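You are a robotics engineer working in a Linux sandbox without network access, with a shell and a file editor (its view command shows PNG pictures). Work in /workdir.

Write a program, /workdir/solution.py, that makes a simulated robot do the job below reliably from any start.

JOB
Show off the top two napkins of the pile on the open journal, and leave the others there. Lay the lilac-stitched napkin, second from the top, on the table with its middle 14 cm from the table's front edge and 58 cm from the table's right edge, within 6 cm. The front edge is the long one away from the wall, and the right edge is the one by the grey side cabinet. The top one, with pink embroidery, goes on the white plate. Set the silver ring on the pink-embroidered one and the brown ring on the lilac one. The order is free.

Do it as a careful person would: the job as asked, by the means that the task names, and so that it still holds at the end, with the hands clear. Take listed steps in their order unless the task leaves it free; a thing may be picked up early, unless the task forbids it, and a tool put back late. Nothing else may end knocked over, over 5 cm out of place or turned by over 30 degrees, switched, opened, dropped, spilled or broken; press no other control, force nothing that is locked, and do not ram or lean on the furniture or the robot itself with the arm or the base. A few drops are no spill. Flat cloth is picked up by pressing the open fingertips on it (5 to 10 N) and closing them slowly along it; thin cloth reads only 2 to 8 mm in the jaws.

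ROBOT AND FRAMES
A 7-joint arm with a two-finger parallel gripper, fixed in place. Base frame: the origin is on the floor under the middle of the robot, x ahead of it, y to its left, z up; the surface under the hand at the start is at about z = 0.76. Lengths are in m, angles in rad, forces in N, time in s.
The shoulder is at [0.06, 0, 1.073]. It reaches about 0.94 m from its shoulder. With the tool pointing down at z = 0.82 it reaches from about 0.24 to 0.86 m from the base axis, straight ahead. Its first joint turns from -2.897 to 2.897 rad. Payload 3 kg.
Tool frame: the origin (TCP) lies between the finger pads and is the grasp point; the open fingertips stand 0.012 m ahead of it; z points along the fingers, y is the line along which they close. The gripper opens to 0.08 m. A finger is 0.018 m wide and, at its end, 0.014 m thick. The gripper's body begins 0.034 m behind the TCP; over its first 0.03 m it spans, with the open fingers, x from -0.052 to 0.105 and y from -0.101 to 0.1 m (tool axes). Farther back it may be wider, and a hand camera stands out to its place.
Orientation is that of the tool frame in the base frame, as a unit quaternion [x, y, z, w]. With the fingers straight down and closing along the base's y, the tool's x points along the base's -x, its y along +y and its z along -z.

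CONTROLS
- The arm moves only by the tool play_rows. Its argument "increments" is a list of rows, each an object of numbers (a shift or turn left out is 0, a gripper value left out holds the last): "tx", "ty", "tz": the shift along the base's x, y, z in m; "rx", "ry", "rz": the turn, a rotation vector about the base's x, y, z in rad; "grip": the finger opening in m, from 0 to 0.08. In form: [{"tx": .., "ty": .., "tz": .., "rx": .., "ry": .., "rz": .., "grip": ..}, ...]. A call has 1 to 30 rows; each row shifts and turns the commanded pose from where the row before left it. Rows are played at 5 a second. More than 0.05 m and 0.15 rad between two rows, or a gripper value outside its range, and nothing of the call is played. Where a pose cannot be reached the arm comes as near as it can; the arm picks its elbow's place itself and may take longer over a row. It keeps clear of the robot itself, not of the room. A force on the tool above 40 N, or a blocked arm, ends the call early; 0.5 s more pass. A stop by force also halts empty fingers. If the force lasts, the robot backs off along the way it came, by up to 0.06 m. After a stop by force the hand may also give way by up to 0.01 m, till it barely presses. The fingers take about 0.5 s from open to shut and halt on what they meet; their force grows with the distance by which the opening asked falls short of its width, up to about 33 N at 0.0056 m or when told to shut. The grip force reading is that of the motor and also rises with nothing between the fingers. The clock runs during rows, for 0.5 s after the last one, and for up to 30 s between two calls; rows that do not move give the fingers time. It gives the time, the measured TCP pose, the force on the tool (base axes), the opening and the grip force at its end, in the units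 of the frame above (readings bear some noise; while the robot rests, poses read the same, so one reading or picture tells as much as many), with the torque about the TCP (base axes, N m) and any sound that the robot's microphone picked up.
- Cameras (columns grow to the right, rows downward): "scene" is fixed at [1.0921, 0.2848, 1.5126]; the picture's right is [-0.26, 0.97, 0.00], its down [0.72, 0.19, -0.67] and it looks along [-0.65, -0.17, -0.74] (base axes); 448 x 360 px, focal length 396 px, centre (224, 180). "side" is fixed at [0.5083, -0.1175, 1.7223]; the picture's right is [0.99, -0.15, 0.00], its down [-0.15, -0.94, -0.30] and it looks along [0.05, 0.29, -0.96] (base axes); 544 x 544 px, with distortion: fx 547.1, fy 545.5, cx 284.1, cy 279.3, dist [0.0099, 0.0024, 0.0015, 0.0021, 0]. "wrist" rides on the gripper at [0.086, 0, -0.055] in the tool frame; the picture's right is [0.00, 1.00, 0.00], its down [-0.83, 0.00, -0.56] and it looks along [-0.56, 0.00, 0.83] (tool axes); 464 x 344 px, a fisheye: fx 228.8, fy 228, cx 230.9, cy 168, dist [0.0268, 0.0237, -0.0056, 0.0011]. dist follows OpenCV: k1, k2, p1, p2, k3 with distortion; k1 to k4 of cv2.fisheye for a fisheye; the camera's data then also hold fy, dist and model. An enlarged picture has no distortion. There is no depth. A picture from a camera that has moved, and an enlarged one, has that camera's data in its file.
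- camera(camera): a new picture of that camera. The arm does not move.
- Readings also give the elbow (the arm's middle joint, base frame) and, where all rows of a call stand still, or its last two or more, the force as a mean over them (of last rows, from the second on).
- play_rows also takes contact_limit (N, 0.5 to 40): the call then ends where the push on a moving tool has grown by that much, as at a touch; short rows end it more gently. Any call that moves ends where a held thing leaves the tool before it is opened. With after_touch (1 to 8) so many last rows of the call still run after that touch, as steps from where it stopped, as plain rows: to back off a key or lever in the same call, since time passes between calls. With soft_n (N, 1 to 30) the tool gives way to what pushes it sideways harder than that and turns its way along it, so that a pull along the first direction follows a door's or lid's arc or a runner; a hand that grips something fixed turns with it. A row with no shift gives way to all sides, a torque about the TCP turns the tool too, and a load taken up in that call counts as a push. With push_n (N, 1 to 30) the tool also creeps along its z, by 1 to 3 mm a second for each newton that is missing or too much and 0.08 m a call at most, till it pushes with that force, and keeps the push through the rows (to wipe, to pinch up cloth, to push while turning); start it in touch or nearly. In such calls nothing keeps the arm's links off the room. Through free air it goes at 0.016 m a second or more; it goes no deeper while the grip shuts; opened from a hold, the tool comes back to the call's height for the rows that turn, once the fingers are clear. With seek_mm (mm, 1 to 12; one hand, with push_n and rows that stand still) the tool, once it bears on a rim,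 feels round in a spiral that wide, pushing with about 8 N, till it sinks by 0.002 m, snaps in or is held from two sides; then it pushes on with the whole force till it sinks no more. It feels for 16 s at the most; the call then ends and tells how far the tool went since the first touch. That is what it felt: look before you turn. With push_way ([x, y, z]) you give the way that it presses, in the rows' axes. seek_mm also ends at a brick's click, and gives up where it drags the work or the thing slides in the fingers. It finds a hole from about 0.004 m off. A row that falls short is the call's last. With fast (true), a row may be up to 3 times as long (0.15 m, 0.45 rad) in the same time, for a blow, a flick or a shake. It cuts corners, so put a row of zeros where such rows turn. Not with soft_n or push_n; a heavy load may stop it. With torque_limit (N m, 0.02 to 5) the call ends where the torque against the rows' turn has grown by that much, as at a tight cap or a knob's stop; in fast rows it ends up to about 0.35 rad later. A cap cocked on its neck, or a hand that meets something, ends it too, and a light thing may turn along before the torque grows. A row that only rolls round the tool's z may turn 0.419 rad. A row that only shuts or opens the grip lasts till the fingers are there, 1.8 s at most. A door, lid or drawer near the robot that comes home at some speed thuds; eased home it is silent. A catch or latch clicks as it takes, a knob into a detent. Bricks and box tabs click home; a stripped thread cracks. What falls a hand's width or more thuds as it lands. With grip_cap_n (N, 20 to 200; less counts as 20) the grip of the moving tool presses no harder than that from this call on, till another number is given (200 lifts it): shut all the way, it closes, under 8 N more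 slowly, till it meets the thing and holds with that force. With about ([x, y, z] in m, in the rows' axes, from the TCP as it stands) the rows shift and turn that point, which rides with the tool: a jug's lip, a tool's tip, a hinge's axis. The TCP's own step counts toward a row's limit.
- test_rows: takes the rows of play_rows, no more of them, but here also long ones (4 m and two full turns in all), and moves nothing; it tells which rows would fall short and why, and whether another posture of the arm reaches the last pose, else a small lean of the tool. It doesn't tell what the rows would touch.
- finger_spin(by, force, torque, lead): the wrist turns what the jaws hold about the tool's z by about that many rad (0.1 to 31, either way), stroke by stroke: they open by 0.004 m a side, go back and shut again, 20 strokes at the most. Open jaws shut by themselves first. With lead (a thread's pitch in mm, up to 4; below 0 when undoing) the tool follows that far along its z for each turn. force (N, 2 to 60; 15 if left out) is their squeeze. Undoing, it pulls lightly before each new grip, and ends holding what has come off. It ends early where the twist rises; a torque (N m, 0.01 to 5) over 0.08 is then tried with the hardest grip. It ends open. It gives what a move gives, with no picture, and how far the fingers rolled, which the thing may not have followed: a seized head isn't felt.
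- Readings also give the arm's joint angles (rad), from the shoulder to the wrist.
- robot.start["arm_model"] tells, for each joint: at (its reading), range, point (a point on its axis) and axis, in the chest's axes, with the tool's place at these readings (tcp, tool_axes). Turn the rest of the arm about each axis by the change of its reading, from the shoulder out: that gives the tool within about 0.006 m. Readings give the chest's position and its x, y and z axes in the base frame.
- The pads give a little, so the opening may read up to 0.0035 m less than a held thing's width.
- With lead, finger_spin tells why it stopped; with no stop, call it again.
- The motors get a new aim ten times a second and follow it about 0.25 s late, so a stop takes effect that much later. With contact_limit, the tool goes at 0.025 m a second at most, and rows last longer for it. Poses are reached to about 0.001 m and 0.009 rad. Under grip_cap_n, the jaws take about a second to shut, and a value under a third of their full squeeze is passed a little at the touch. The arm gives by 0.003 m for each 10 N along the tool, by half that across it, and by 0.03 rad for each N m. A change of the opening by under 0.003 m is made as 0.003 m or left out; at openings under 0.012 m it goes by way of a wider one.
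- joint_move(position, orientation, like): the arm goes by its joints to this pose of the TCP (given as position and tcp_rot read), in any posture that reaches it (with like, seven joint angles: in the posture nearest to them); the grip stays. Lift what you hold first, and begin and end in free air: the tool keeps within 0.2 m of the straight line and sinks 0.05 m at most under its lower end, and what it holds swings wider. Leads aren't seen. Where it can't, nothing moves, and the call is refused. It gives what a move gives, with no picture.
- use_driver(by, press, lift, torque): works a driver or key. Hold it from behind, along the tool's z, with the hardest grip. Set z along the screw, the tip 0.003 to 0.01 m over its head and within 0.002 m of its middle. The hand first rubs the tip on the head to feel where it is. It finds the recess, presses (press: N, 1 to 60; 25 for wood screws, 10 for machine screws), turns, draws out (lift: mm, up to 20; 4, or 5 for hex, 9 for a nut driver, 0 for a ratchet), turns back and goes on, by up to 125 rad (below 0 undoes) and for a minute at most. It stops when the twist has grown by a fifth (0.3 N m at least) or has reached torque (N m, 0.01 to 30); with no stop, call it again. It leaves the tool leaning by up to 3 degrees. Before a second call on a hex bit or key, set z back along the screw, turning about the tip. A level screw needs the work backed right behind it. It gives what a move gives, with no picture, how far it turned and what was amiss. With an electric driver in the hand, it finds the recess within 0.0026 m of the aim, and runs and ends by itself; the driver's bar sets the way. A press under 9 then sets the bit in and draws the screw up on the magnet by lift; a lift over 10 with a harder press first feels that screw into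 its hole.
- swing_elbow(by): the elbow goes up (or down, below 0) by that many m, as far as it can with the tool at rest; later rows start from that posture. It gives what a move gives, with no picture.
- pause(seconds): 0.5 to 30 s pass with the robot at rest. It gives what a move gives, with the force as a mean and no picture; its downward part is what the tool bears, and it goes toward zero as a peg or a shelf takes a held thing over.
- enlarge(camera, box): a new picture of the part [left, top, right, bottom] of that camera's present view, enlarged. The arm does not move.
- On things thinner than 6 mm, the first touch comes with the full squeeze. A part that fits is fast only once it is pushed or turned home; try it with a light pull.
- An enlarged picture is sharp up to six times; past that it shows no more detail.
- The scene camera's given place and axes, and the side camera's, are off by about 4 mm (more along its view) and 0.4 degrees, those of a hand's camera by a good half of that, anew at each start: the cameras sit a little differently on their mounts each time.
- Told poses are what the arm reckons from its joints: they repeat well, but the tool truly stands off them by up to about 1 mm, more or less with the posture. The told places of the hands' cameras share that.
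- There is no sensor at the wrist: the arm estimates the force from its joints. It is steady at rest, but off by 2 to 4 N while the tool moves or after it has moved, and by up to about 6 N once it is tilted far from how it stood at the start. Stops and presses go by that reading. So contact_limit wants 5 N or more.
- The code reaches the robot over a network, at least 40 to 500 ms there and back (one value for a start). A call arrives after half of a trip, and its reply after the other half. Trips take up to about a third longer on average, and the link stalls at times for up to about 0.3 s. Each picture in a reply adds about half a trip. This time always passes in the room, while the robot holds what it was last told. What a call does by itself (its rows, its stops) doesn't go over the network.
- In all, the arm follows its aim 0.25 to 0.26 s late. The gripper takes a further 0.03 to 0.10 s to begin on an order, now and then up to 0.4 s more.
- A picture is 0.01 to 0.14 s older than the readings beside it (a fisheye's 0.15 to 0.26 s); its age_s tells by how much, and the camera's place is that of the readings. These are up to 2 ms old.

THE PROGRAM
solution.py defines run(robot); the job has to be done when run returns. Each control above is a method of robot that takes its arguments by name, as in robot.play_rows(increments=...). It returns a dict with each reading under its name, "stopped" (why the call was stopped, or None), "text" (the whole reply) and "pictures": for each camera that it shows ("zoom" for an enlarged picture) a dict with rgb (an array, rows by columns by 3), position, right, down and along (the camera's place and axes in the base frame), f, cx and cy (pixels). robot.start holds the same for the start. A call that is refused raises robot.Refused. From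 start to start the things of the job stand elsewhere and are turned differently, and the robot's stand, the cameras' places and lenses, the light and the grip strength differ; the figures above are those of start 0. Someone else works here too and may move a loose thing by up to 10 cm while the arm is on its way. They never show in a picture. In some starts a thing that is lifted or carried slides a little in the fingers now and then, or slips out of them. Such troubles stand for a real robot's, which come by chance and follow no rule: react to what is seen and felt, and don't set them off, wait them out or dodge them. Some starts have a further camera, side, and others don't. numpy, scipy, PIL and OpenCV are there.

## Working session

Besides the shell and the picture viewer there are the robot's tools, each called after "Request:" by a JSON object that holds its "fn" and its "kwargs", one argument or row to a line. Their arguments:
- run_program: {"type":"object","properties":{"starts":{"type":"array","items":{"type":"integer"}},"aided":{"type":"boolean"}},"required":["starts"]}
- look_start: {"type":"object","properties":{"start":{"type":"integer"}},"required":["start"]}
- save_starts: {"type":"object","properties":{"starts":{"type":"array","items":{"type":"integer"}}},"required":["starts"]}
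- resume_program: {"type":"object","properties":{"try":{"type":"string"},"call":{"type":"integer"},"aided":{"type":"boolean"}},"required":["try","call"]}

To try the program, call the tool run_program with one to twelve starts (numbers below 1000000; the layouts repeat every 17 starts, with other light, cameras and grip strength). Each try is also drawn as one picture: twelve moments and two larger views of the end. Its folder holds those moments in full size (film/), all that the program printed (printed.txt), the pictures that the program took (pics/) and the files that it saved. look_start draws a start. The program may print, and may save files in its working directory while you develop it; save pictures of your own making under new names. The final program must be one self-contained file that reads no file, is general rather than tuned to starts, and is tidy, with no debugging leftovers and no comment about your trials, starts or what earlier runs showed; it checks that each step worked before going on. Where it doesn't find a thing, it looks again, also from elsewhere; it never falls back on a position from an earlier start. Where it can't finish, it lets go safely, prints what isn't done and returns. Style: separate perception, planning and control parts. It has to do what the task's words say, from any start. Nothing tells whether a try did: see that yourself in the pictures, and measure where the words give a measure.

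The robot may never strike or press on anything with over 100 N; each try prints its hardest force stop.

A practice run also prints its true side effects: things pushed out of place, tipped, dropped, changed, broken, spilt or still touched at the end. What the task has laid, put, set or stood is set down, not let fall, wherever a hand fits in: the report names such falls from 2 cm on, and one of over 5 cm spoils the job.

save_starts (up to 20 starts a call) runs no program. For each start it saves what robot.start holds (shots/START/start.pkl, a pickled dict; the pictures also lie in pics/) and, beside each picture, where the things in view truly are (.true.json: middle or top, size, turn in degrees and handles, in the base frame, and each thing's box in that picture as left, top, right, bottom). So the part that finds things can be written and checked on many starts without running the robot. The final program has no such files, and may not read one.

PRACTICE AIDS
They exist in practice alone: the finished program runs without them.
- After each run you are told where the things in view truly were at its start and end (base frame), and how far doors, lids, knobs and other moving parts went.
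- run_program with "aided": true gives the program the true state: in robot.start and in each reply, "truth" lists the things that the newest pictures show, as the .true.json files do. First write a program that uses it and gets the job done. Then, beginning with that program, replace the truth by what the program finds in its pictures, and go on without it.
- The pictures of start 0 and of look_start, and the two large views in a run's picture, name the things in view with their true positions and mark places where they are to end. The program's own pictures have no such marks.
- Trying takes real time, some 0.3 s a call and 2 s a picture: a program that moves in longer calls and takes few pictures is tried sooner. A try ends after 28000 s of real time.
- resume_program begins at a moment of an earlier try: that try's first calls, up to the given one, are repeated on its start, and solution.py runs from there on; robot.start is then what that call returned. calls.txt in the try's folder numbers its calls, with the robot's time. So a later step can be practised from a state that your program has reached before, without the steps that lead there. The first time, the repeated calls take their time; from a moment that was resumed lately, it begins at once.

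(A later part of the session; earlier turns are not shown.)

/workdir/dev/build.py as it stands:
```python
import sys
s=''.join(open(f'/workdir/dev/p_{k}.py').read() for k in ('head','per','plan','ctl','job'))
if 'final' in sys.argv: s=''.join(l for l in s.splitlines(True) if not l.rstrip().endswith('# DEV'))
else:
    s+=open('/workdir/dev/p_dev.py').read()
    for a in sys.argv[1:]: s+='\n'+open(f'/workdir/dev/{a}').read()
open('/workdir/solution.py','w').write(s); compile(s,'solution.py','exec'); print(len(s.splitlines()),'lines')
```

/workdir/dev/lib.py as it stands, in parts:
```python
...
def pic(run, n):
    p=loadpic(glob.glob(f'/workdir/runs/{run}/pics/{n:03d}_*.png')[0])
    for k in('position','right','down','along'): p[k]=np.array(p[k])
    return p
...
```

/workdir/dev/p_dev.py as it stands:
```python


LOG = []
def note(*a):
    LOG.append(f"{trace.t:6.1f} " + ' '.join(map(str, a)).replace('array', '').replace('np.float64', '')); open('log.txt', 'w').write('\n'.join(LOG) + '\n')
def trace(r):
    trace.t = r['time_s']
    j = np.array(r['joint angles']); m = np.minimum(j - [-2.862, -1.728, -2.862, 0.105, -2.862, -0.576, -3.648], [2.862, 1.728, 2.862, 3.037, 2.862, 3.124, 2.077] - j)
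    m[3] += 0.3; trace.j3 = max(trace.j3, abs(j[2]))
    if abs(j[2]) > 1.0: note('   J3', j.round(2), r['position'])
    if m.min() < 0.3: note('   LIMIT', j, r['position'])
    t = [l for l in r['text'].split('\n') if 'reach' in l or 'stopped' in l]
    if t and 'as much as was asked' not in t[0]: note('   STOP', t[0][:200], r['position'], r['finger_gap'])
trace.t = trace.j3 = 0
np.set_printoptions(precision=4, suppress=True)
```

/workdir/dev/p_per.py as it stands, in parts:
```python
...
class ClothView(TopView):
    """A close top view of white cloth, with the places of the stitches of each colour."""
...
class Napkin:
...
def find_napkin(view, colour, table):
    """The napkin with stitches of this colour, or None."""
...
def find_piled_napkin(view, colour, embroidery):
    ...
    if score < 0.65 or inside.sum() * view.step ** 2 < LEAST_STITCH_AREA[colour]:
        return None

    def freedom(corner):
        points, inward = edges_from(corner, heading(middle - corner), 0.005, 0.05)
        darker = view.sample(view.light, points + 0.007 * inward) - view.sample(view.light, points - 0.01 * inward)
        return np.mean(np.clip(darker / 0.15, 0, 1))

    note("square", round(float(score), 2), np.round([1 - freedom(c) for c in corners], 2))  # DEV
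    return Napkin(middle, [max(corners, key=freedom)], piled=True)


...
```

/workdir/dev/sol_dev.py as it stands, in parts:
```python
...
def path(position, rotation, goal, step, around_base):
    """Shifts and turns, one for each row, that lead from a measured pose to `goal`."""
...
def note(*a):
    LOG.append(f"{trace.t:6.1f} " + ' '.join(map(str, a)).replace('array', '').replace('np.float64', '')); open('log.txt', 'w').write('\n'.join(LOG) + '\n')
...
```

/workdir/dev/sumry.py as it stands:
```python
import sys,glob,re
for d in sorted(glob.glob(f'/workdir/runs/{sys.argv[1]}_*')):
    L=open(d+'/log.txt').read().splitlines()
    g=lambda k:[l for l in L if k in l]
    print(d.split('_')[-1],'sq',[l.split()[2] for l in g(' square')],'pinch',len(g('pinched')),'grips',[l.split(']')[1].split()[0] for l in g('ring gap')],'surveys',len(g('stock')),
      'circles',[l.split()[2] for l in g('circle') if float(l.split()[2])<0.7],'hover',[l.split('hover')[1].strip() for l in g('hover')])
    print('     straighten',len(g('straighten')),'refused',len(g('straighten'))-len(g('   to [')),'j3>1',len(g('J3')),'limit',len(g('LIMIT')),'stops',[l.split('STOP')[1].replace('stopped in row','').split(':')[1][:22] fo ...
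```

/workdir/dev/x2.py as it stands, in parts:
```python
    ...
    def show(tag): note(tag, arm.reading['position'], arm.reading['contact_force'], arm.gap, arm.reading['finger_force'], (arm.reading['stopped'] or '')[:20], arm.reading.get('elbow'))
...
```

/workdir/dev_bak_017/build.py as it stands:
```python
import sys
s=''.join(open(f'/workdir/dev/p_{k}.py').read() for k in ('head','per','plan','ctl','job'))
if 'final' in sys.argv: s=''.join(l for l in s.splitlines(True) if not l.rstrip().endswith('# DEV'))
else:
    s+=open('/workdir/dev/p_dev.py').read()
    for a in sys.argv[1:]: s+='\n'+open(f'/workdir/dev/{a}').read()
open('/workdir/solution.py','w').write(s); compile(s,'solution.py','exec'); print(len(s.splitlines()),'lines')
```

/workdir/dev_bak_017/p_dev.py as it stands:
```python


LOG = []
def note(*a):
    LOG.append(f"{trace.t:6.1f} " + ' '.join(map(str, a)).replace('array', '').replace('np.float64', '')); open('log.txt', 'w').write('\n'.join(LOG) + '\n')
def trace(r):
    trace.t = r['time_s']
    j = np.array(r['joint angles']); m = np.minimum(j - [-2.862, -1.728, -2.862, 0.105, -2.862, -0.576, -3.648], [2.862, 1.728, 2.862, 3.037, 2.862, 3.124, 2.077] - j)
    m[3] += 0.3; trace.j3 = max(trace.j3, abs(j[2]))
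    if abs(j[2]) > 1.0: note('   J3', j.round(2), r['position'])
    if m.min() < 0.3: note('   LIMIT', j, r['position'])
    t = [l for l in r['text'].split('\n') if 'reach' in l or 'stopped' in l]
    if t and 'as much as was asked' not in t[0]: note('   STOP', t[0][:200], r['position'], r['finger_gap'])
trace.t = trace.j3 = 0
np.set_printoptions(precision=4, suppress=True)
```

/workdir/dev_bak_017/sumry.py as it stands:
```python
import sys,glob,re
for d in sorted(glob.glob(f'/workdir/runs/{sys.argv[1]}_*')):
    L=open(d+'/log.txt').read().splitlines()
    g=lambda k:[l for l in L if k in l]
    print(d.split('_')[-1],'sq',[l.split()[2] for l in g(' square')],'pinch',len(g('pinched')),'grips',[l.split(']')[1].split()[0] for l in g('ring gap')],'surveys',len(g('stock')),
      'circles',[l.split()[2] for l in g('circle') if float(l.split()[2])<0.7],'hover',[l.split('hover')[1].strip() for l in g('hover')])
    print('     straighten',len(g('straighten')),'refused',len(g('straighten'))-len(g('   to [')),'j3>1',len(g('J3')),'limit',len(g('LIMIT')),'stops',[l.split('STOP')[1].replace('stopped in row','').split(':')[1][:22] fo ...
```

Request:
{"fn": "run_program", "kwargs": {
  "starts": [228,2115,2489,1911,2438]
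}}

```text
start 228: the program ran to its end; ended at 252 s after 200 calls; force stops 0; side effects: none; picture: runs/023_start228/film.png
truly, at the start (base frame, m): pink stitched napkin middle [0.757, 0.101, 0.791], its own corners [[0.67, 0.101, 0.783], [0.673, 0.097, 0.785], [0.676, 0.099, 0.786], [0.674, 0.102, 0.786]], 27% lying open; white plate middle [0.483, -0.124, 0.768], turned 95.0 degrees; lilac stitched napkin middle [0.784, 0.123, 0.79], its own corners [[0.791, 0.209, 0.789], [0.787, 0.207, 0.79], [0.79, 0.204, 0.791], [0.792, 0.205, 0.791]], 27% lying open; table front strip top [0.445, 0.58, 0.76], turned -90.0 degrees; napkin ring middle [0.487, 0.103, 0.774], turned -122.0 degrees; napkin ring middle [0.476, 0.323, 0.774], turned 159.0 degrees; right clip lever middle [0.664, 0.02, 0.788], turned to -1.3 degrees (shut -29.0, open 20.0); binder clip middle [0.652, 0.011, 0.78], turned -52.0 degrees; yellow stitched napkin middle [0.815, 0.082, 0.788], its own corners [[0.783, 0.002, 0.783], [0.788, 0.003, 0.785], [0.786, 0.006, 0.786], [0.784, 0.006, 0.786]], 27% lying open; stained plastic board middle [0.827, 0.079, 0.767], turned -90.0 degrees; art journal middle [0.819, 0.116, 0.775], turned -90.0 degrees
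truly, at the end (base frame, m): pink stitched napkin middle [0.477, -0.149, 0.77], its own corners [[0.396, -0.131, 0.779], [0.398, -0.134, 0.779], [0.403, -0.132, 0.784], [0.401, -0.131, 0.786]], 26% lying open; white plate middle [0.483, -0.124, 0.768], turned 95.0 degrees; lilac stitched napkin middle [0.43, 0.384, 0.765], its own corners [[0.468, 0.396, 0.76], [0.457, 0.391, 0.76], [0.421, 0.39, 0.76], [0.407, 0.392, 0.76]], 22% lying open; table front strip top [0.445, 0.58, 0.76], turned -90.0 degrees; napkin ring middle [0.488, -0.125, 0.782], turned -162.0 degrees; napkin ring middle [0.443, 0.378, 0.777], turned 166.0 degrees; yellow stitched napkin middle [0.815, 0.081, 0.788], its own corners [[0.784, 0.001, 0.783], [0.789, 0.002, 0.785], [0.787, 0.006, 0.786], [0.784, 0.005, 0.786]], 27% lying open; green stitched napkin middle [0.829, 0.159, 0.786], its own corners [[0.853, 0.242, 0.783], [0.848, 0.241, 0.785], [0.85, 0.237, 0.786], [0.853, 0.237, 0.786]], 27% lying open; art journal middle [0.82, 0.115, 0.775], turned -90.0 degrees; blue stitched napkin middle [0.867, 0.093, 0.785], its own corners [[0.95, 0.068, 0.783], [0.949, 0.074, 0.785], [0.945, 0.071, 0.786], [0.945, 0.068, 0.786]], 27% lying open; stained plastic board middle [0.827, 0.079, 0.767], turned -90.0 degrees; right clip lever middle [0.665, 0.019, 0.788], turned to -1.3 degrees (shut -29.0, open 20.0); glass work board middle [0.866, 0.201, 0.764], turned -90.0 degrees; binder clip middle [0.653, 0.01, 0.78], turned -52.0 degrees; napkin box lid middle [0.8, 0.343, 0.808], turned to -0.0 degrees (shut 0.0, open 150.0); journal cover middle [0.82, 0.324, 0.776], turned to -0.0 degrees (shut 180.0, open 0.0)
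truly, parts that move: right clip lever turns from -29 (shut) to 20 (open) degrees: -1.3 at the start, -1.3 to -0.7 on the way, -1.3 at the end; napkin box lid turns from 0 (shut) to 150 (open) degrees: -0 at the start, -0 to -0 on the way, -0 at the end; journal cover turns from 180 (shut) to 0 (open) degrees: -0 at the start, -0 to -0 on the way, -0 at the end; left clip lever turns from -29 (shut) to 20 (open) degrees: -1.4 at the start, -1.4 to -1.4 on the way, -1.4 at the end
Done: both napkins lie in their places under their rings.

start 2115: the program ran to its end; ended at 215 s after 169 calls; force stops 0; side effects: none; picture: runs/023_start2115/film.png
truly, at the start (base frame, m): pink stitched napkin middle [0.757, 0.101, 0.791], its own corners [[0.67, 0.101, 0.783], [0.673, 0.097, 0.785], [0.676, 0.099, 0.786], [0.674, 0.102, 0.786]], 27% lying open; white plate middle [0.483, -0.124, 0.768], turned 95.0 degrees; lilac stitched napkin middle [0.784, 0.123, 0.79], its own corners [[0.791, 0.209, 0.789], [0.787, 0.207, 0.79], [0.79, 0.204, 0.791], [0.792, 0.205, 0.791]], 27% lying open; table front strip top [0.445, 0.58, 0.76], turned -90.0 degrees; napkin ring middle [0.487, 0.103, 0.774], turned -122.0 degrees; napkin ring middle [0.476, 0.323, 0.774], turned 159.0 degrees; right clip lever middle [0.664, 0.02, 0.788], turned to -1.3 degrees (shut -29.0, open 20.0); binder clip middle [0.652, 0.011, 0.78], turned -52.0 degrees; yellow stitched napkin middle [0.815, 0.082, 0.788], its own corners [[0.783, 0.002, 0.783], [0.788, 0.003, 0.785], [0.786, 0.006, 0.786], [0.784, 0.006, 0.786]], 27% lying open
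truly, at the end (base frame, m): pink stitched napkin middle [0.478, -0.135, 0.771], its own corners [[0.406, -0.107, 0.777], [0.409, -0.109, 0.777], [0.403, -0.115, 0.777], [0.404, -0.111, 0.782]], 25% lying open; white plate middle [0.483, -0.124, 0.768], turned 95.0 degrees; lilac stitched napkin middle [0.435, 0.375, 0.764], its own corners [[0.425, 0.376, 0.76], [0.401, 0.383, 0.761], [0.373, 0.426, 0.761], [0.375, 0.429, 0.761]], 25% lying open; table front strip top [0.445, 0.58, 0.76], turned -90.0 degrees; napkin ring middle [0.481, -0.132, 0.783], turned -154.0 degrees; napkin ring middle [0.44, 0.375, 0.777], turned 166.0 degrees; yellow stitched napkin middle [0.815, 0.082, 0.788], its own corners [[0.784, 0.001, 0.783], [0.789, 0.002, 0.785], [0.787, 0.006, 0.786], [0.784, 0.006, 0.786]], 27% lying open; green stitched napkin middle [0.829, 0.159, 0.786], its own corners [[0.854, 0.243, 0.783], [0.848, 0.241, 0.785], [0.851, 0.238, 0.786], [0.854, 0.238, 0.786]], 27% lying open; art journal middle [0.82, 0.116, 0.775], turned -90.0 degrees; blue stitched napkin middle [0.867, 0.093, 0.785], its own corners [[0.951, 0.069, 0.783], [0.949, 0.074, 0.785], [0.945, 0.072, 0.786], [0.946, 0.069, 0.786]], 27% lying open; stained plastic board middle [0.827, 0.079, 0.767], turned -90.0 degrees; right clip lever middle [0.665, 0.02, 0.788], turned to -1.3 degrees (shut -29.0, open 20.0); glass work board middle [0.866, 0.201, 0.764], turned -90.0 degrees; binder clip middle [0.653, 0.01, 0.78], turned -52.0 degrees; napkin box lid middle [0.8, 0.344, 0.808], turned to -0.0 degrees (shut 0.0, open 150.0); journal cover middle [0.82, 0.325, 0.776], turned to -0.0 degrees (shut 180.0, open 0.0)
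truly, parts that move: right clip lever turns from -29 (shut) to 20 (open) degrees: -1.3 at the start, -1.3 to -0.7 on the way, -1.3 at the end; napkin box lid turns from 0 (shut) to 150 (open) degrees: -0 at the start, -0 to -0 on the way, -0 at the end; journal cover turns from 180 (shut) to 0 (open) degrees: -0 at the start, -0 to -0 on the way, -0 at the end; left clip lever turns from -29 (shut) to 20 (open) degrees: -1.4 at the start, -1.4 to -1.4 on the way, -1.4 at the end
Done: both napkins lie in their places under their rings.

start 2489: the program ran to its end; ended at 262 s after 181 calls; force stops 0; side effects: none; picture: runs/023_start2489/film.png
truly, at the start (base frame, m): pink stitched napkin middle [0.757, 0.101, 0.791], its own corners [[0.67, 0.101, 0.783], [0.673, 0.096, 0.785], [0.676, 0.099, 0.786], [0.674, 0.102, 0.786]], 27% lying open; white plate middle [0.483, -0.124, 0.768], turned 95.0 degrees; lilac stitched napkin middle [0.784, 0.123, 0.79], its own corners [[0.792, 0.209, 0.789], [0.787, 0.207, 0.79], [0.79, 0.204, 0.791], [0.792, 0.205, 0.791]], 27% lying open; table front strip top [0.445, 0.58, 0.76], turned -90.0 degrees; napkin ring middle [0.487, 0.103, 0.774], turned -122.0 degrees; napkin ring middle [0.476, 0.323, 0.774], turned 159.0 degrees; left clip lever middle [0.662, 0.398, 0.788], turned to -1.4 degrees (shut -29.0, open 20.0); binder clip middle [0.649, 0.406, 0.78], turned -123.0 degrees
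truly, at the end (base frame, m): pink stitched napkin middle [0.485, -0.145, 0.771], its own corners [[0.4, -0.137, 0.774], [0.404, -0.138, 0.777], [0.408, -0.133, 0.785], [0.412, -0.129, 0.789]], 25% lying open; white plate middle [0.483, -0.124, 0.768], turned 95.0 degrees; lilac stitched napkin middle [0.433, 0.388, 0.766], its own corners [[0.41, 0.383, 0.761], [0.403, 0.398, 0.761], [0.399, 0.41, 0.76], [0.384, 0.444, 0.766]], 22% lying open; table front strip top [0.445, 0.58, 0.76], turned -90.0 degrees; napkin ring middle [0.489, -0.126, 0.782], turned -156.0 degrees; napkin ring middle [0.443, 0.381, 0.777], turned 162.0 degrees; yellow stitched napkin middle [0.815, 0.082, 0.788], its own corners [[0.783, 0.002, 0.783], [0.788, 0.003, 0.785], [0.786, 0.007, 0.786], [0.783, 0.007, 0.786]], 27% lying open; green stitched napkin middle [0.829, 0.16, 0.786], its own corners [[0.854, 0.243, 0.783], [0.849, 0.242, 0.785], [0.851, 0.238, 0.786], [0.854, 0.238, 0.786]], 27% lying open; art journal middle [0.82, 0.116, 0.775], turned -90.0 degrees; blue stitched napkin middle [0.867, 0.094, 0.785], its own corners [[0.95, 0.069, 0.783], [0.949, 0.074, 0.785], [0.945, 0.072, 0.786], [0.945, 0.069, 0.786]], 27% lying open; stained plastic board middle [0.827, 0.079, 0.767], turned -90.0 degrees; glass work board middle [0.866, 0.201, 0.764], turned -90.0 degrees; right clip lever middle [0.664, 0.021, 0.788], turned to -1.3 degrees (shut -29.0, open 20.0); binder clip middle [0.652, 0.011, 0.78], turned -52.0 degrees; napkin box lid middle [0.8, 0.344, 0.808], turned to -0.0 degrees (shut 0.0, open 150.0); journal cover middle [0.82, 0.325, 0.776], turned to -0.0 degrees (shut 180.0, open 0.0)
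truly, parts that move: left clip lever turns from -29 (shut) to 20 (open) degrees: -1.4 at the start, -1.4 to -1.4 on the way, -1.4 at the end; right clip lever turns from -29 (shut) to 20 (open) degrees: -1.3 at the start, -1.3 to -0.7 on the way, -1.3 at the end; napkin box lid turns from 0 (shut) to 150 (open) degrees: -0 at the start, -0 to -0 on the way, -0 at the end; journal cover turns from 180 (shut) to 0 (open) degrees: -0 at the start, -0 to -0 on the way, -0 at the end
Done: both napkins lie in their places under their rings.

start 1911: the program ran to its end; ended at 224 s after 168 calls; force stops 0; side effects: none; picture: runs/023_start1911/film.png
truly, at the start (base frame, m): pink stitched napkin middle [0.757, 0.101, 0.791], its own corners [[0.67, 0.101, 0.783], [0.673, 0.096, 0.785], [0.676, 0.099, 0.786], [0.674, 0.102, 0.786]], 27% lying open; white plate middle [0.483, -0.124, 0.768], turned 95.0 degrees; lilac stitched napkin middle [0.784, 0.123, 0.79], its own corners [[0.792, 0.209, 0.789], [0.787, 0.207, 0.79], [0.79, 0.204, 0.791], [0.792, 0.205, 0.791]], 27% lying open; table front strip top [0.445, 0.58, 0.76], turned -90.0 degrees; napkin ring middle [0.487, 0.103, 0.774], turned -122.0 degrees; napkin ring middle [0.476, 0.323, 0.774], turned 159.0 degrees; left clip lever middle [0.662, 0.398, 0.788], turned to -1.4 degrees (shut -29.0, open 20.0); binder clip middle [0.649, 0.406, 0.78], turned -123.0 degrees
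truly, at the end (base frame, m): pink stitched napkin middle [0.481, -0.139, 0.771], its own corners [[0.399, -0.127, 0.781], [0.401, -0.132, 0.782], [0.405, -0.128, 0.784], [0.406, -0.125, 0.787]], 24% lying open; white plate middle [0.483, -0.124, 0.768], turned 95.0 degrees; lilac stitched napkin middle [0.438, 0.375, 0.763], its own corners [[0.432, 0.378, 0.76], [0.406, 0.387, 0.761], [0.38, 0.432, 0.761], [0.383, 0.434, 0.761]], 26% lying open; table front strip top [0.445, 0.58, 0.76], turned -90.0 degrees; napkin ring middle [0.488, -0.132, 0.783], turned -154.0 degrees; napkin ring middle [0.441, 0.377, 0.777], turned 166.0 degrees; yellow stitched napkin middle [0.815, 0.083, 0.788], its own corners [[0.783, 0.002, 0.783], [0.789, 0.003, 0.785], [0.786, 0.007, 0.786], [0.784, 0.007, 0.786]], 27% lying open; green stitched napkin middle [0.829, 0.16, 0.786], its own corners [[0.854, 0.243, 0.783], [0.849, 0.242, 0.785], [0.851, 0.238, 0.786], [0.854, 0.239, 0.786]], 27% lying open; art journal middle [0.82, 0.117, 0.775], turned -90.0 degrees; blue stitched napkin middle [0.867, 0.094, 0.785], its own corners [[0.95, 0.069, 0.783], [0.949, 0.075, 0.785], [0.945, 0.072, 0.786], [0.945, 0.07, 0.786]], 27% lying open; stained plastic board middle [0.827, 0.079, 0.767], turned -90.0 degrees; right clip lever middle [0.664, 0.021, 0.788], turned to -1.3 degrees (shut -29.0, open 20.0); glass work board middle [0.866, 0.201, 0.764], turned -90.0 degrees; binder clip middle [0.652, 0.012, 0.78], turned -52.0 degrees; napkin box lid middle [0.801, 0.344, 0.808], turned to -0.0 degrees (shut 0.0, open 150.0); journal cover middle [0.82, 0.326, 0.776], turned to -0.0 degrees (shut 180.0, open 0.0)
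truly, parts that move: left clip lever turns from -29 (shut) to 20 (open) degrees: -1.4 at the start, -1.4 to -1.4 on the way, -1.4 at the end; right clip lever turns from -29 (shut) to 20 (open) degrees: -1.3 at the start, -1.3 to -0.7 on the way, -1.3 at the end; napkin box lid turns from 0 (shut) to 150 (open) degrees: -0 at the start, -0 to -0 on the way, -0 at the end; journal cover turns from 180 (shut) to 0 (open) degrees: -0 at the start, -0 to -0 on the way, -0 at the end
Done: both napkins lie in their places under their rings.

start 2438: the program ran to its end; ended at 305 s after 169 calls; force stops 0; side effects: none; picture: runs/023_start2438/film.png
truly, at the start (base frame, m): pink stitched napkin middle [0.757, 0.101, 0.791], its own corners [[0.67, 0.101, 0.783], [0.673, 0.097, 0.785], [0.676, 0.099, 0.786], [0.674, 0.102, 0.786]], 27% lying open; white plate middle [0.483, -0.124, 0.768], turned 95.0 degrees; lilac stitched napkin middle [0.784, 0.123, 0.79], its own corners [[0.791, 0.209, 0.789], [0.787, 0.207, 0.79], [0.79, 0.204, 0.791], [0.792, 0.205, 0.791]], 27% lying open; table front strip top [0.445, 0.58, 0.76], turned -90.0 degrees; napkin ring middle [0.487, 0.103, 0.774], turned -122.0 degrees; napkin ring middle [0.476, 0.323, 0.774], turned 159.0 degrees; right clip lever middle [0.664, 0.02, 0.788], turned to -1.3 degrees (shut -29.0, open 20.0); binder clip middle [0.652, 0.011, 0.78], turned -52.0 degrees
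truly, at the end (base frame, m): pink stitched napkin middle [0.484, -0.126, 0.77], its own corners [[0.399, -0.124, 0.775], [0.402, -0.126, 0.775], [0.405, -0.122, 0.781], [0.406, -0.121, 0.784]], 26% lying open; white plate middle [0.483, -0.124, 0.768], turned 95.0 degrees; lilac stitched napkin middle [0.431, 0.378, 0.765], its own corners [[0.468, 0.388, 0.76], [0.457, 0.385, 0.76], [0.405, 0.383, 0.76], [0.397, 0.389, 0.761]], 23% lying open; table front strip top [0.445, 0.58, 0.76], turned -90.0 degrees; napkin ring middle [0.489, -0.121, 0.782], turned -151.0 degrees; napkin ring middle [0.438, 0.378, 0.778], turned 164.0 degrees; yellow stitched napkin middle [0.816, 0.081, 0.788], its own corners [[0.784, 0.0, 0.783], [0.79, 0.001, 0.785], [0.788, 0.005, 0.786], [0.785, 0.005, 0.786]], 27% lying open; green stitched napkin middle [0.829, 0.158, 0.786], its own corners [[0.853, 0.242, 0.783], [0.848, 0.24, 0.785], [0.85, 0.236, 0.786], [0.853, 0.237, 0.786]], 27% lying open; art journal middle [0.82, 0.114, 0.775], turned -90.0 degrees; blue stitched napkin middle [0.867, 0.092, 0.785], its own corners [[0.951, 0.068, 0.783], [0.95, 0.073, 0.785], [0.946, 0.071, 0.786], [0.946, 0.068, 0.786]], 27% lying open; stained plastic board middle [0.827, 0.079, 0.767], turned -90.0 degrees; right clip lever middle [0.666, 0.018, 0.788], turned to -1.3 degrees (shut -29.0, open 20.0); glass work board middle [0.866, 0.201, 0.764], turned -90.0 degrees; binder clip middle [0.654, 0.008, 0.78], turned -52.0 degrees; napkin box lid middle [0.8, 0.343, 0.808], turned to -0.0 degrees (shut 0.0, open 150.0); journal cover middle [0.82, 0.323, 0.776], turned to -0.0 degrees (shut 180.0, open 0.0)
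truly, parts that move: right clip lever turns from -29 (shut) to 20 (open) degrees: -1.3 at the start, -1.3 to -0.7 on the way, -1.3 at the end; napkin box lid turns from 0 (shut) to 150 (open) degrees: -0 at the start, -0 to -0 on the way, -0 at the end; journal cover turns from 180 (shut) to 0 (open) degrees: -0 at the start, -0 to -0 on the way, -0 at the end; left clip lever turns from -29 (shut) to 20 (open) degrees: -1.4 at the start, -1.4 to -1.4 on the way, -1.4 at the end
Done: both napkins lie in their places under their rings.
```

```bash
cd /workdir; python3 dev/sumry.py 023; grep -h "glare" runs/023_start228/log.txt runs/023_start2115/log.txt | cut -c1-100; grep -h " top \| square\|pile {" runs/023_*/log.txt | cut -c1-100; grep -n "STOP\|napkin pink\|ring gap\|ring down" runs/023_start2438/log.txt | cut -c1-150
```

```text
start1911 sq ['0.93', '0.88', '0.92'] pinch 2 grips ['0.0441', '0.0454', '0.0454'] surveys 1 circles ['0.67', '0.67'] hover ['[-0.4  0. ]', '[0.  0.8]']
     straighten 1 refused 0 j3>1 0 limit 0 stops []
start2115 sq ['0.93', '0.88', '0.92'] pinch 2 grips ['0.0443', '0.0456', '0.0456'] surveys 1 circles [] hover ['[0. 0.]', '[0.8 0.4]']
     straighten 2 refused 0 j3>1 0 limit 0 stops []
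start228 sq ['0.95', '0.86', '0.91'] pinch 2 grips ['0.0456', '0.0456', '0.0456'] surveys 1 circles [] hover ['[-1.6 -0.4]', '[-0.8  0.4]']
     straighten 2 refused 0 j3>1 0 limit 0 stops []
start2438 sq ['0.96', '0.84', '0.88'] pinch 2 grips ['0.0442', '0.0456', '0.0456'] surveys 1 circles ['0.67', '0.67'] hover ['[-2.4  0. ]', '[-1.6  0.4]']
     straighten 2 refused 0 j3>1 0 limit 0 stops []
start2489 sq ['0.9', '0.88', '0.92'] pinch 2 grips ['0.0448', '0.0455', '0.0455'] surveys 1 circles [] hover ['[-0.4 -0.4]', '[0.4 0.8]']
     straighten 1 refused 0 j3>1 0 limit 0 stops []
  26.8    glare [0.107 0.116 0.022 0.053 0.089 0.065]
  81.7    glare [0.04  0.009]
 209.8    glare [0.059 0.046 0.042 0.041 0.024 0.025]
 214.1    glare [0.036 0.032 0.03  0.018]
 238.2    glare [0.052 0.035 0.043 0.008]
 249.9    glare [0.107 0.   ]
  25.1 top 0.93 870 [0.76   0.1016]
  25.1 square 0.93 [0.   0.31 0.46 0.39]
 110.4 top 0.88 221 [0.7848 0.1216]
 110.4 square 0.88 [0.47 0.67 0.47 0.  ]
 141.5 top 0.92 258 [0.7848 0.1216]
 141.5 square 0.92 [0.47 0.71 0.45 0.  ]
 222.8 pile {'pink': 0, 'lilac': 2, 'blue': 228, 'green': 429, 'yellow': 358}
  27.4 top 0.93 913 [0.76   0.1016]
  27.4 square 0.93 [0.   0.3  0.37 0.31]
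 109.0 top 0.88 269 [0.7864 0.12  ]
 109.0 square 0.88 [0.47 0.71 0.48 0.  ]
 136.6 top 0.92 291 [0.7864 0.12  ]
 136.6 square 0.92 [0.46 0.78 0.45 0.  ]
 213.8 pile {'pink': 0, 'lilac': 5, 'blue': 219, 'green': 460, 'yellow': 364}
  26.8 top 0.95 813 [0.7624 0.1016]
  26.8 square 0.95 [0.   0.31 0.45 0.37]
 129.1 top 0.86 195 [0.7856 0.1208]
 129.1 square 0.86 [0.47 0.74 0.46 0.  ]
 159.1 top 0.91 216 [0.7856 0.1208]
 159.1 square 0.91 [0.46 0.75 0.45 0.  ]
 249.9 pile {'pink': 0, 'lilac': 6, 'blue': 205, 'green': 429, 'yellow': 339}
  32.3 top 0.96 882 [0.76   0.1016]
  32.3 square 0.96 [0.   0.33 0.56 0.4 ]
 157.9 top 0.84 254 [0.7832 0.1208]
 157.9 square 0.84 [0.46 0.7  0.49 0.  ]
 197.8 top 0.88 280 [0.784  0.1216]
 197.8 square 0.88 [0.46 0.79 0.46 0.  ]
 301.8 pile {'pink': 0, 'lilac': 3, 'blue': 241, 'green': 458, 'yellow': 342}
  25.1 top 0.9 914 [0.7616 0.0992]
  25.1 square 0.9 [0.   0.31 0.4  0.32]
 132.3 top 0.88 292 [0.7864 0.1224]
 132.3 square 0.88 [0.48 0.7  0.49 0.  ]
 165.9 top 0.92 322 [0.7856 0.1224]
 165.9 square 0.92 [0.47 0.71 0.42 0.  ]
 259.5 pile {'pink': 0, 'lilac': 1, 'blue': 257, 'green': 509, 'yellow': 372}
6:  32.3 napkin pink [0.772 0.092] Napkin(middle=([0.76  , 0.1016]), corners=[([0.6737, 0.1001])], piled=True)
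20: 108.3 napkin pink [ 0.489 -0.125] Napkin(middle=([ 0.4865, -0.1211]), corners=[([ 0.465 , -0.0442], dtype=float32), ([ 0.5658, -0.1266], dtype=flo
26: 128.7 ring gap [0.4858 0.1026 0.7791] 0.0442 42.1
27: 139.4 ring down [ 0.4876 -0.1211  0.787 ] 0.0442 [1.4, 0.4, 0.5]
29: 147.2 napkin pink [ 0.487 -0.121] Napkin(middle=([ 0.4857, -0.127 ]), corners=[([ 0.4825, -0.2123], dtype=float32), ([ 0.5665, -0.1283], dtype=flo
42: 180.2 ring gap [0.475  0.3213 0.7793] 0.0456 41.8
43: 188.8 ring down [0.5087 0.2191 0.7793] 0.0456 [1.6, 0.2, 1.2]
59: 267.8 ring gap [0.5095 0.2189 0.7791] 0.0456 41.8
60: 278.2 ring down [0.4347 0.3778 0.7824] 0.0456 [3.1, -1.2, 2.5]
66: 292.6 napkin pink [ 0.486 -0.127] Napkin(middle=([ 0.4862, -0.1273]), corners=[([ 0.4825, -0.2118], dtype=float32), ([ 0.5665, -0.1286], dtype=flo
```

```bash
cd /workdir && python3 dev/build.py final && awk 'length>120{print FILENAME": "FNR": "length}' solution.py; grep -n "note(\|trace(\|DEV\|open(\|print(" solution.py; grep -n "#" solution.py | cut -c1-170; sed -n '/def enlarged/,/def calibrate/p' solution.py; sed -n '/^def find_piled_napkin/,/^# ----/p' solution.py
```

```text
1055 lines
1046:            print("Not done:", reason)
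1054:            print("Done: both napkins lie in their places under their rings.")
17:BARE_DEPTH = 0.33  # of the free strip along the table's front; the journal lies behind it
56:# ------------------------------------------------------------------------------- perception
163:    corner: np.ndarray  # where the front edge and the right edge meet
164:    turn: float         # the direction from the front edge toward the wall
229:    kind: str  # "silver", "brown", or None where the colour is unclear
304:    corners: list  # those by which it can be taken
305:    piled: bool    # whether it lies on the other napkins
392:# --------------------------------------------------------------------------------- planning
394:FINGERTIP = 0.012          # how far the fingertips stand ahead of the TCP
396:CORNER_BITE = 0.019        # a small bite holds all layers of a napkin and misses the one below
397:CORNER_OPENING = 0.06      # both fingertips land on the page, one on each side of the corner
399:RING_GRIP_LOW = 0.019      # height of the TCP over a ring's foot
400:RING_GRIP_HIGH = 0.024     # the same where the fingertips have to stay clear of cloth
407:    yaw: float          # the direction in which the wrist camera looks
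408:    pitch: float = 0.0  # above 0 the fingers lean toward the camera's side
414:    body: float  # how far ahead of the fingers, along the yaw, the napkin's middle lies
560:# ---------------------------------------------------------------------------------- control
562:CLEAR_Z = TABLE_Z + 0.13  # from here up the hand passes over everything on the table
563:SWING_Z = TABLE_Z + 0.18  # from here up there is room to change the arm's posture
656:        for _ in range(10):  # a stop by force ends a call, and the closing goes on from there
714:# -------------------------------------------------------------------------------------- job
717:WELL_IN_VIEW = 0.06  # a thing farther from the middle of a close picture is looked at again
949:    # Napkins
993:    # Rings
1031:            self.arm.grip(0.0)  # lets the fingers settle on whatever is left in them
    def enlarged(self, xy, z, radius):
        """An enlarged picture of the surroundings of xy, taken again while it is overexposed."""
        whole = self.picture()
        outline = xy + circle(radius)
        pixels = project(whole, np.c_[outline, np.full(len(outline), z)])
        size = np.array(whole["rgb"].shape[1::-1])
        low = np.clip(pixels.min(axis=0), 0, size - 60)
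        high = np.clip(pixels.max(axis=0), low + 60, size)
        pictures = []
        for _ in range(6):
            pictures.append(self.robot.enlarge(camera="wrist", box=[int(v) for v in (*low, *high)])["pictures"]["zoom"])
            if glare(pictures[-1]) < MUCH_GLARE:
                break
        return self.corrected(min(pictures, key=glare))

    def calibrate(self, sightings):
def find_piled_napkin(view, colour, embroidery):
    """The pile's top napkin, if it has stitches of this colour: the square whose four edges all show.

    It can be taken only by a corner that has the darker page on both sides, not more cloth.
    """
    slopes, near = view.slopes(0.0015, 8), view.within(embroidery, 0.12)

    def fit(turn):
        diagonals = turn + np.pi / 2 * np.arange(4)
        corners = -NAPKIN_RADIUS * unit(diagonals).T
        halves = [edges_from(*pair, 0.004, NAPKIN_SIDE / 2) for pair in zip(corners, diagonals)]
        match = outline_match(view, slopes, *map(np.vstack, zip(*halves))) * near
        middle = view.xy.reshape(-1, 2)[match.argmax()]
        return match.max(), turn, middle, middle + corners

    turn = max(map(fit, np.radians(np.arange(0, 90, 3.0))), key=lambda f: f[0])[1]
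    score, turn, middle, corners = max(map(fit, turn + np.radians(np.arange(-2, 2.1, 0.5))), key=lambda f: f[0])
    axes = np.array([unit(turn + np.pi / 4), unit(turn - np.pi / 4)])
    inside = np.abs((view.stitches[colour] - middle) @ axes.T).max(axis=1) < NAPKIN_SIDE / 2 - 0.005
    if score < 0.65 or inside.sum() * view.step ** 2 < LEAST_STITCH_AREA[colour]:
        return None

    def freedom(corner):
        points, inward = edges_from(corner, heading(middle - corner), 0.005, 0.05)
        darker = view.sample(view.light, points + 0.007 * inward) - view.sample(view.light, points - 0.01 * inward)
        return np.mean(np.clip(darker / 0.15, 0, 1))

    return Napkin(middle, [max(corners, key=freedom)], piled=True)


def find_corner(picture, near, diagonal):
    """Exactly where a napkin's corner lies on the page, given the direction of its diagonal, or None."""
    view = TopView(picture, near, 0.06, 0.0004, PAGE_Z + 0.002)
    match = outline_match(view, view.slopes(0.0008, 60), *edges_from(np.zeros(2), diagonal, 0.004, 0.03))
    found = view.peaks(match * view.within(near, 0.015), 0.3, 0.03)
    return found[0][1] if found else None


# --------------------------------------------------------------------------------- planning
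```

```bash
cd /workdir && python3 - <<'E'
def sub(f, a, b):
    s=open(f).read(); assert s.count(a)==1,(f,a,s.count(a)); open(f,'w').write(s.replace(a,b))
sub('dev/p_ctl.py','''        pictures = []
        for _ in range(6):
            pictures.append(self.robot.enlarge(camera="wrist", box=[int(v) for v in (*low, *high)])["pictures"]["zoom"])
''','''        box, pictures = [int(v) for v in (*low, *high)], []
        for _ in range(6):
            pictures.append(self.robot.enlarge(camera="wrist", box=box)["pictures"]["zoom"])
''')
f='dev/p_per.py'
sub(f,'''    """The pile's top napkin, if it has stitches of this colour: the square whose four edges all show.

    It can be taken only by a corner that has the darker page on both sides, not more cloth.
    """
''','''    """The pile's top napkin, if it has stitches of this colour: the square whose four edges all show."""
''')
sub(f,'''        return None

    def freedom(corner):
''','''        return None
    return Napkin(middle, [free_corner(view, middle, corners)], piled=True)


def free_corner(view, middle, corners):
    """The corner that has the darker page on both sides, not more cloth."""
    def freedom(corner):
''')
sub(f,'''    note("square", round(float(score), 2), np.round([1 - freedom(c) for c in corners], 2))  # DEV
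    return Napkin(middle, [max(corners, key=freedom)], piled=True)
''','''    note("corners", np.round([freedom(c) for c in corners], 2))  # DEV
    return max(corners, key=freedom)
''')
E
python3 dev/build.py >/dev/null && cp solution.py dev/sol_dev.py && python3 dev/build.py final && cp solution.py dev/final_v2.py && python3 - <<'E'
import sys; sys.dont_write_bytecode=True; sys.path.insert(0,'/workdir/dev')
from lib import *
import final_v2 as S
class T: is_bare=staticmethod(lambda xy: xy[0]<0.6)
for n,c,col in ((21,(0.77,0.1),'pink'),(130,(0.784,0.123),'lilac'),(232,(0.784,0.123),'lilac')):
    print(S.find_napkin(S.ClothView(pic('018_start228',n),np.array(c),S.PAGE_Z+0.006),col,T))
E
md5sum solution.py
```

```text
1056 lines
Napkin(middle=array([0.7628, 0.1016]), corners=[array([0.67653297, 0.1016    ])], piled=True)
Napkin(middle=array([0.7864, 0.1222]), corners=[array([0.70029388, 0.12746648])], piled=True)
None
96a769d67b3f6ff7cb1ca707a096e64a  solution.py
```

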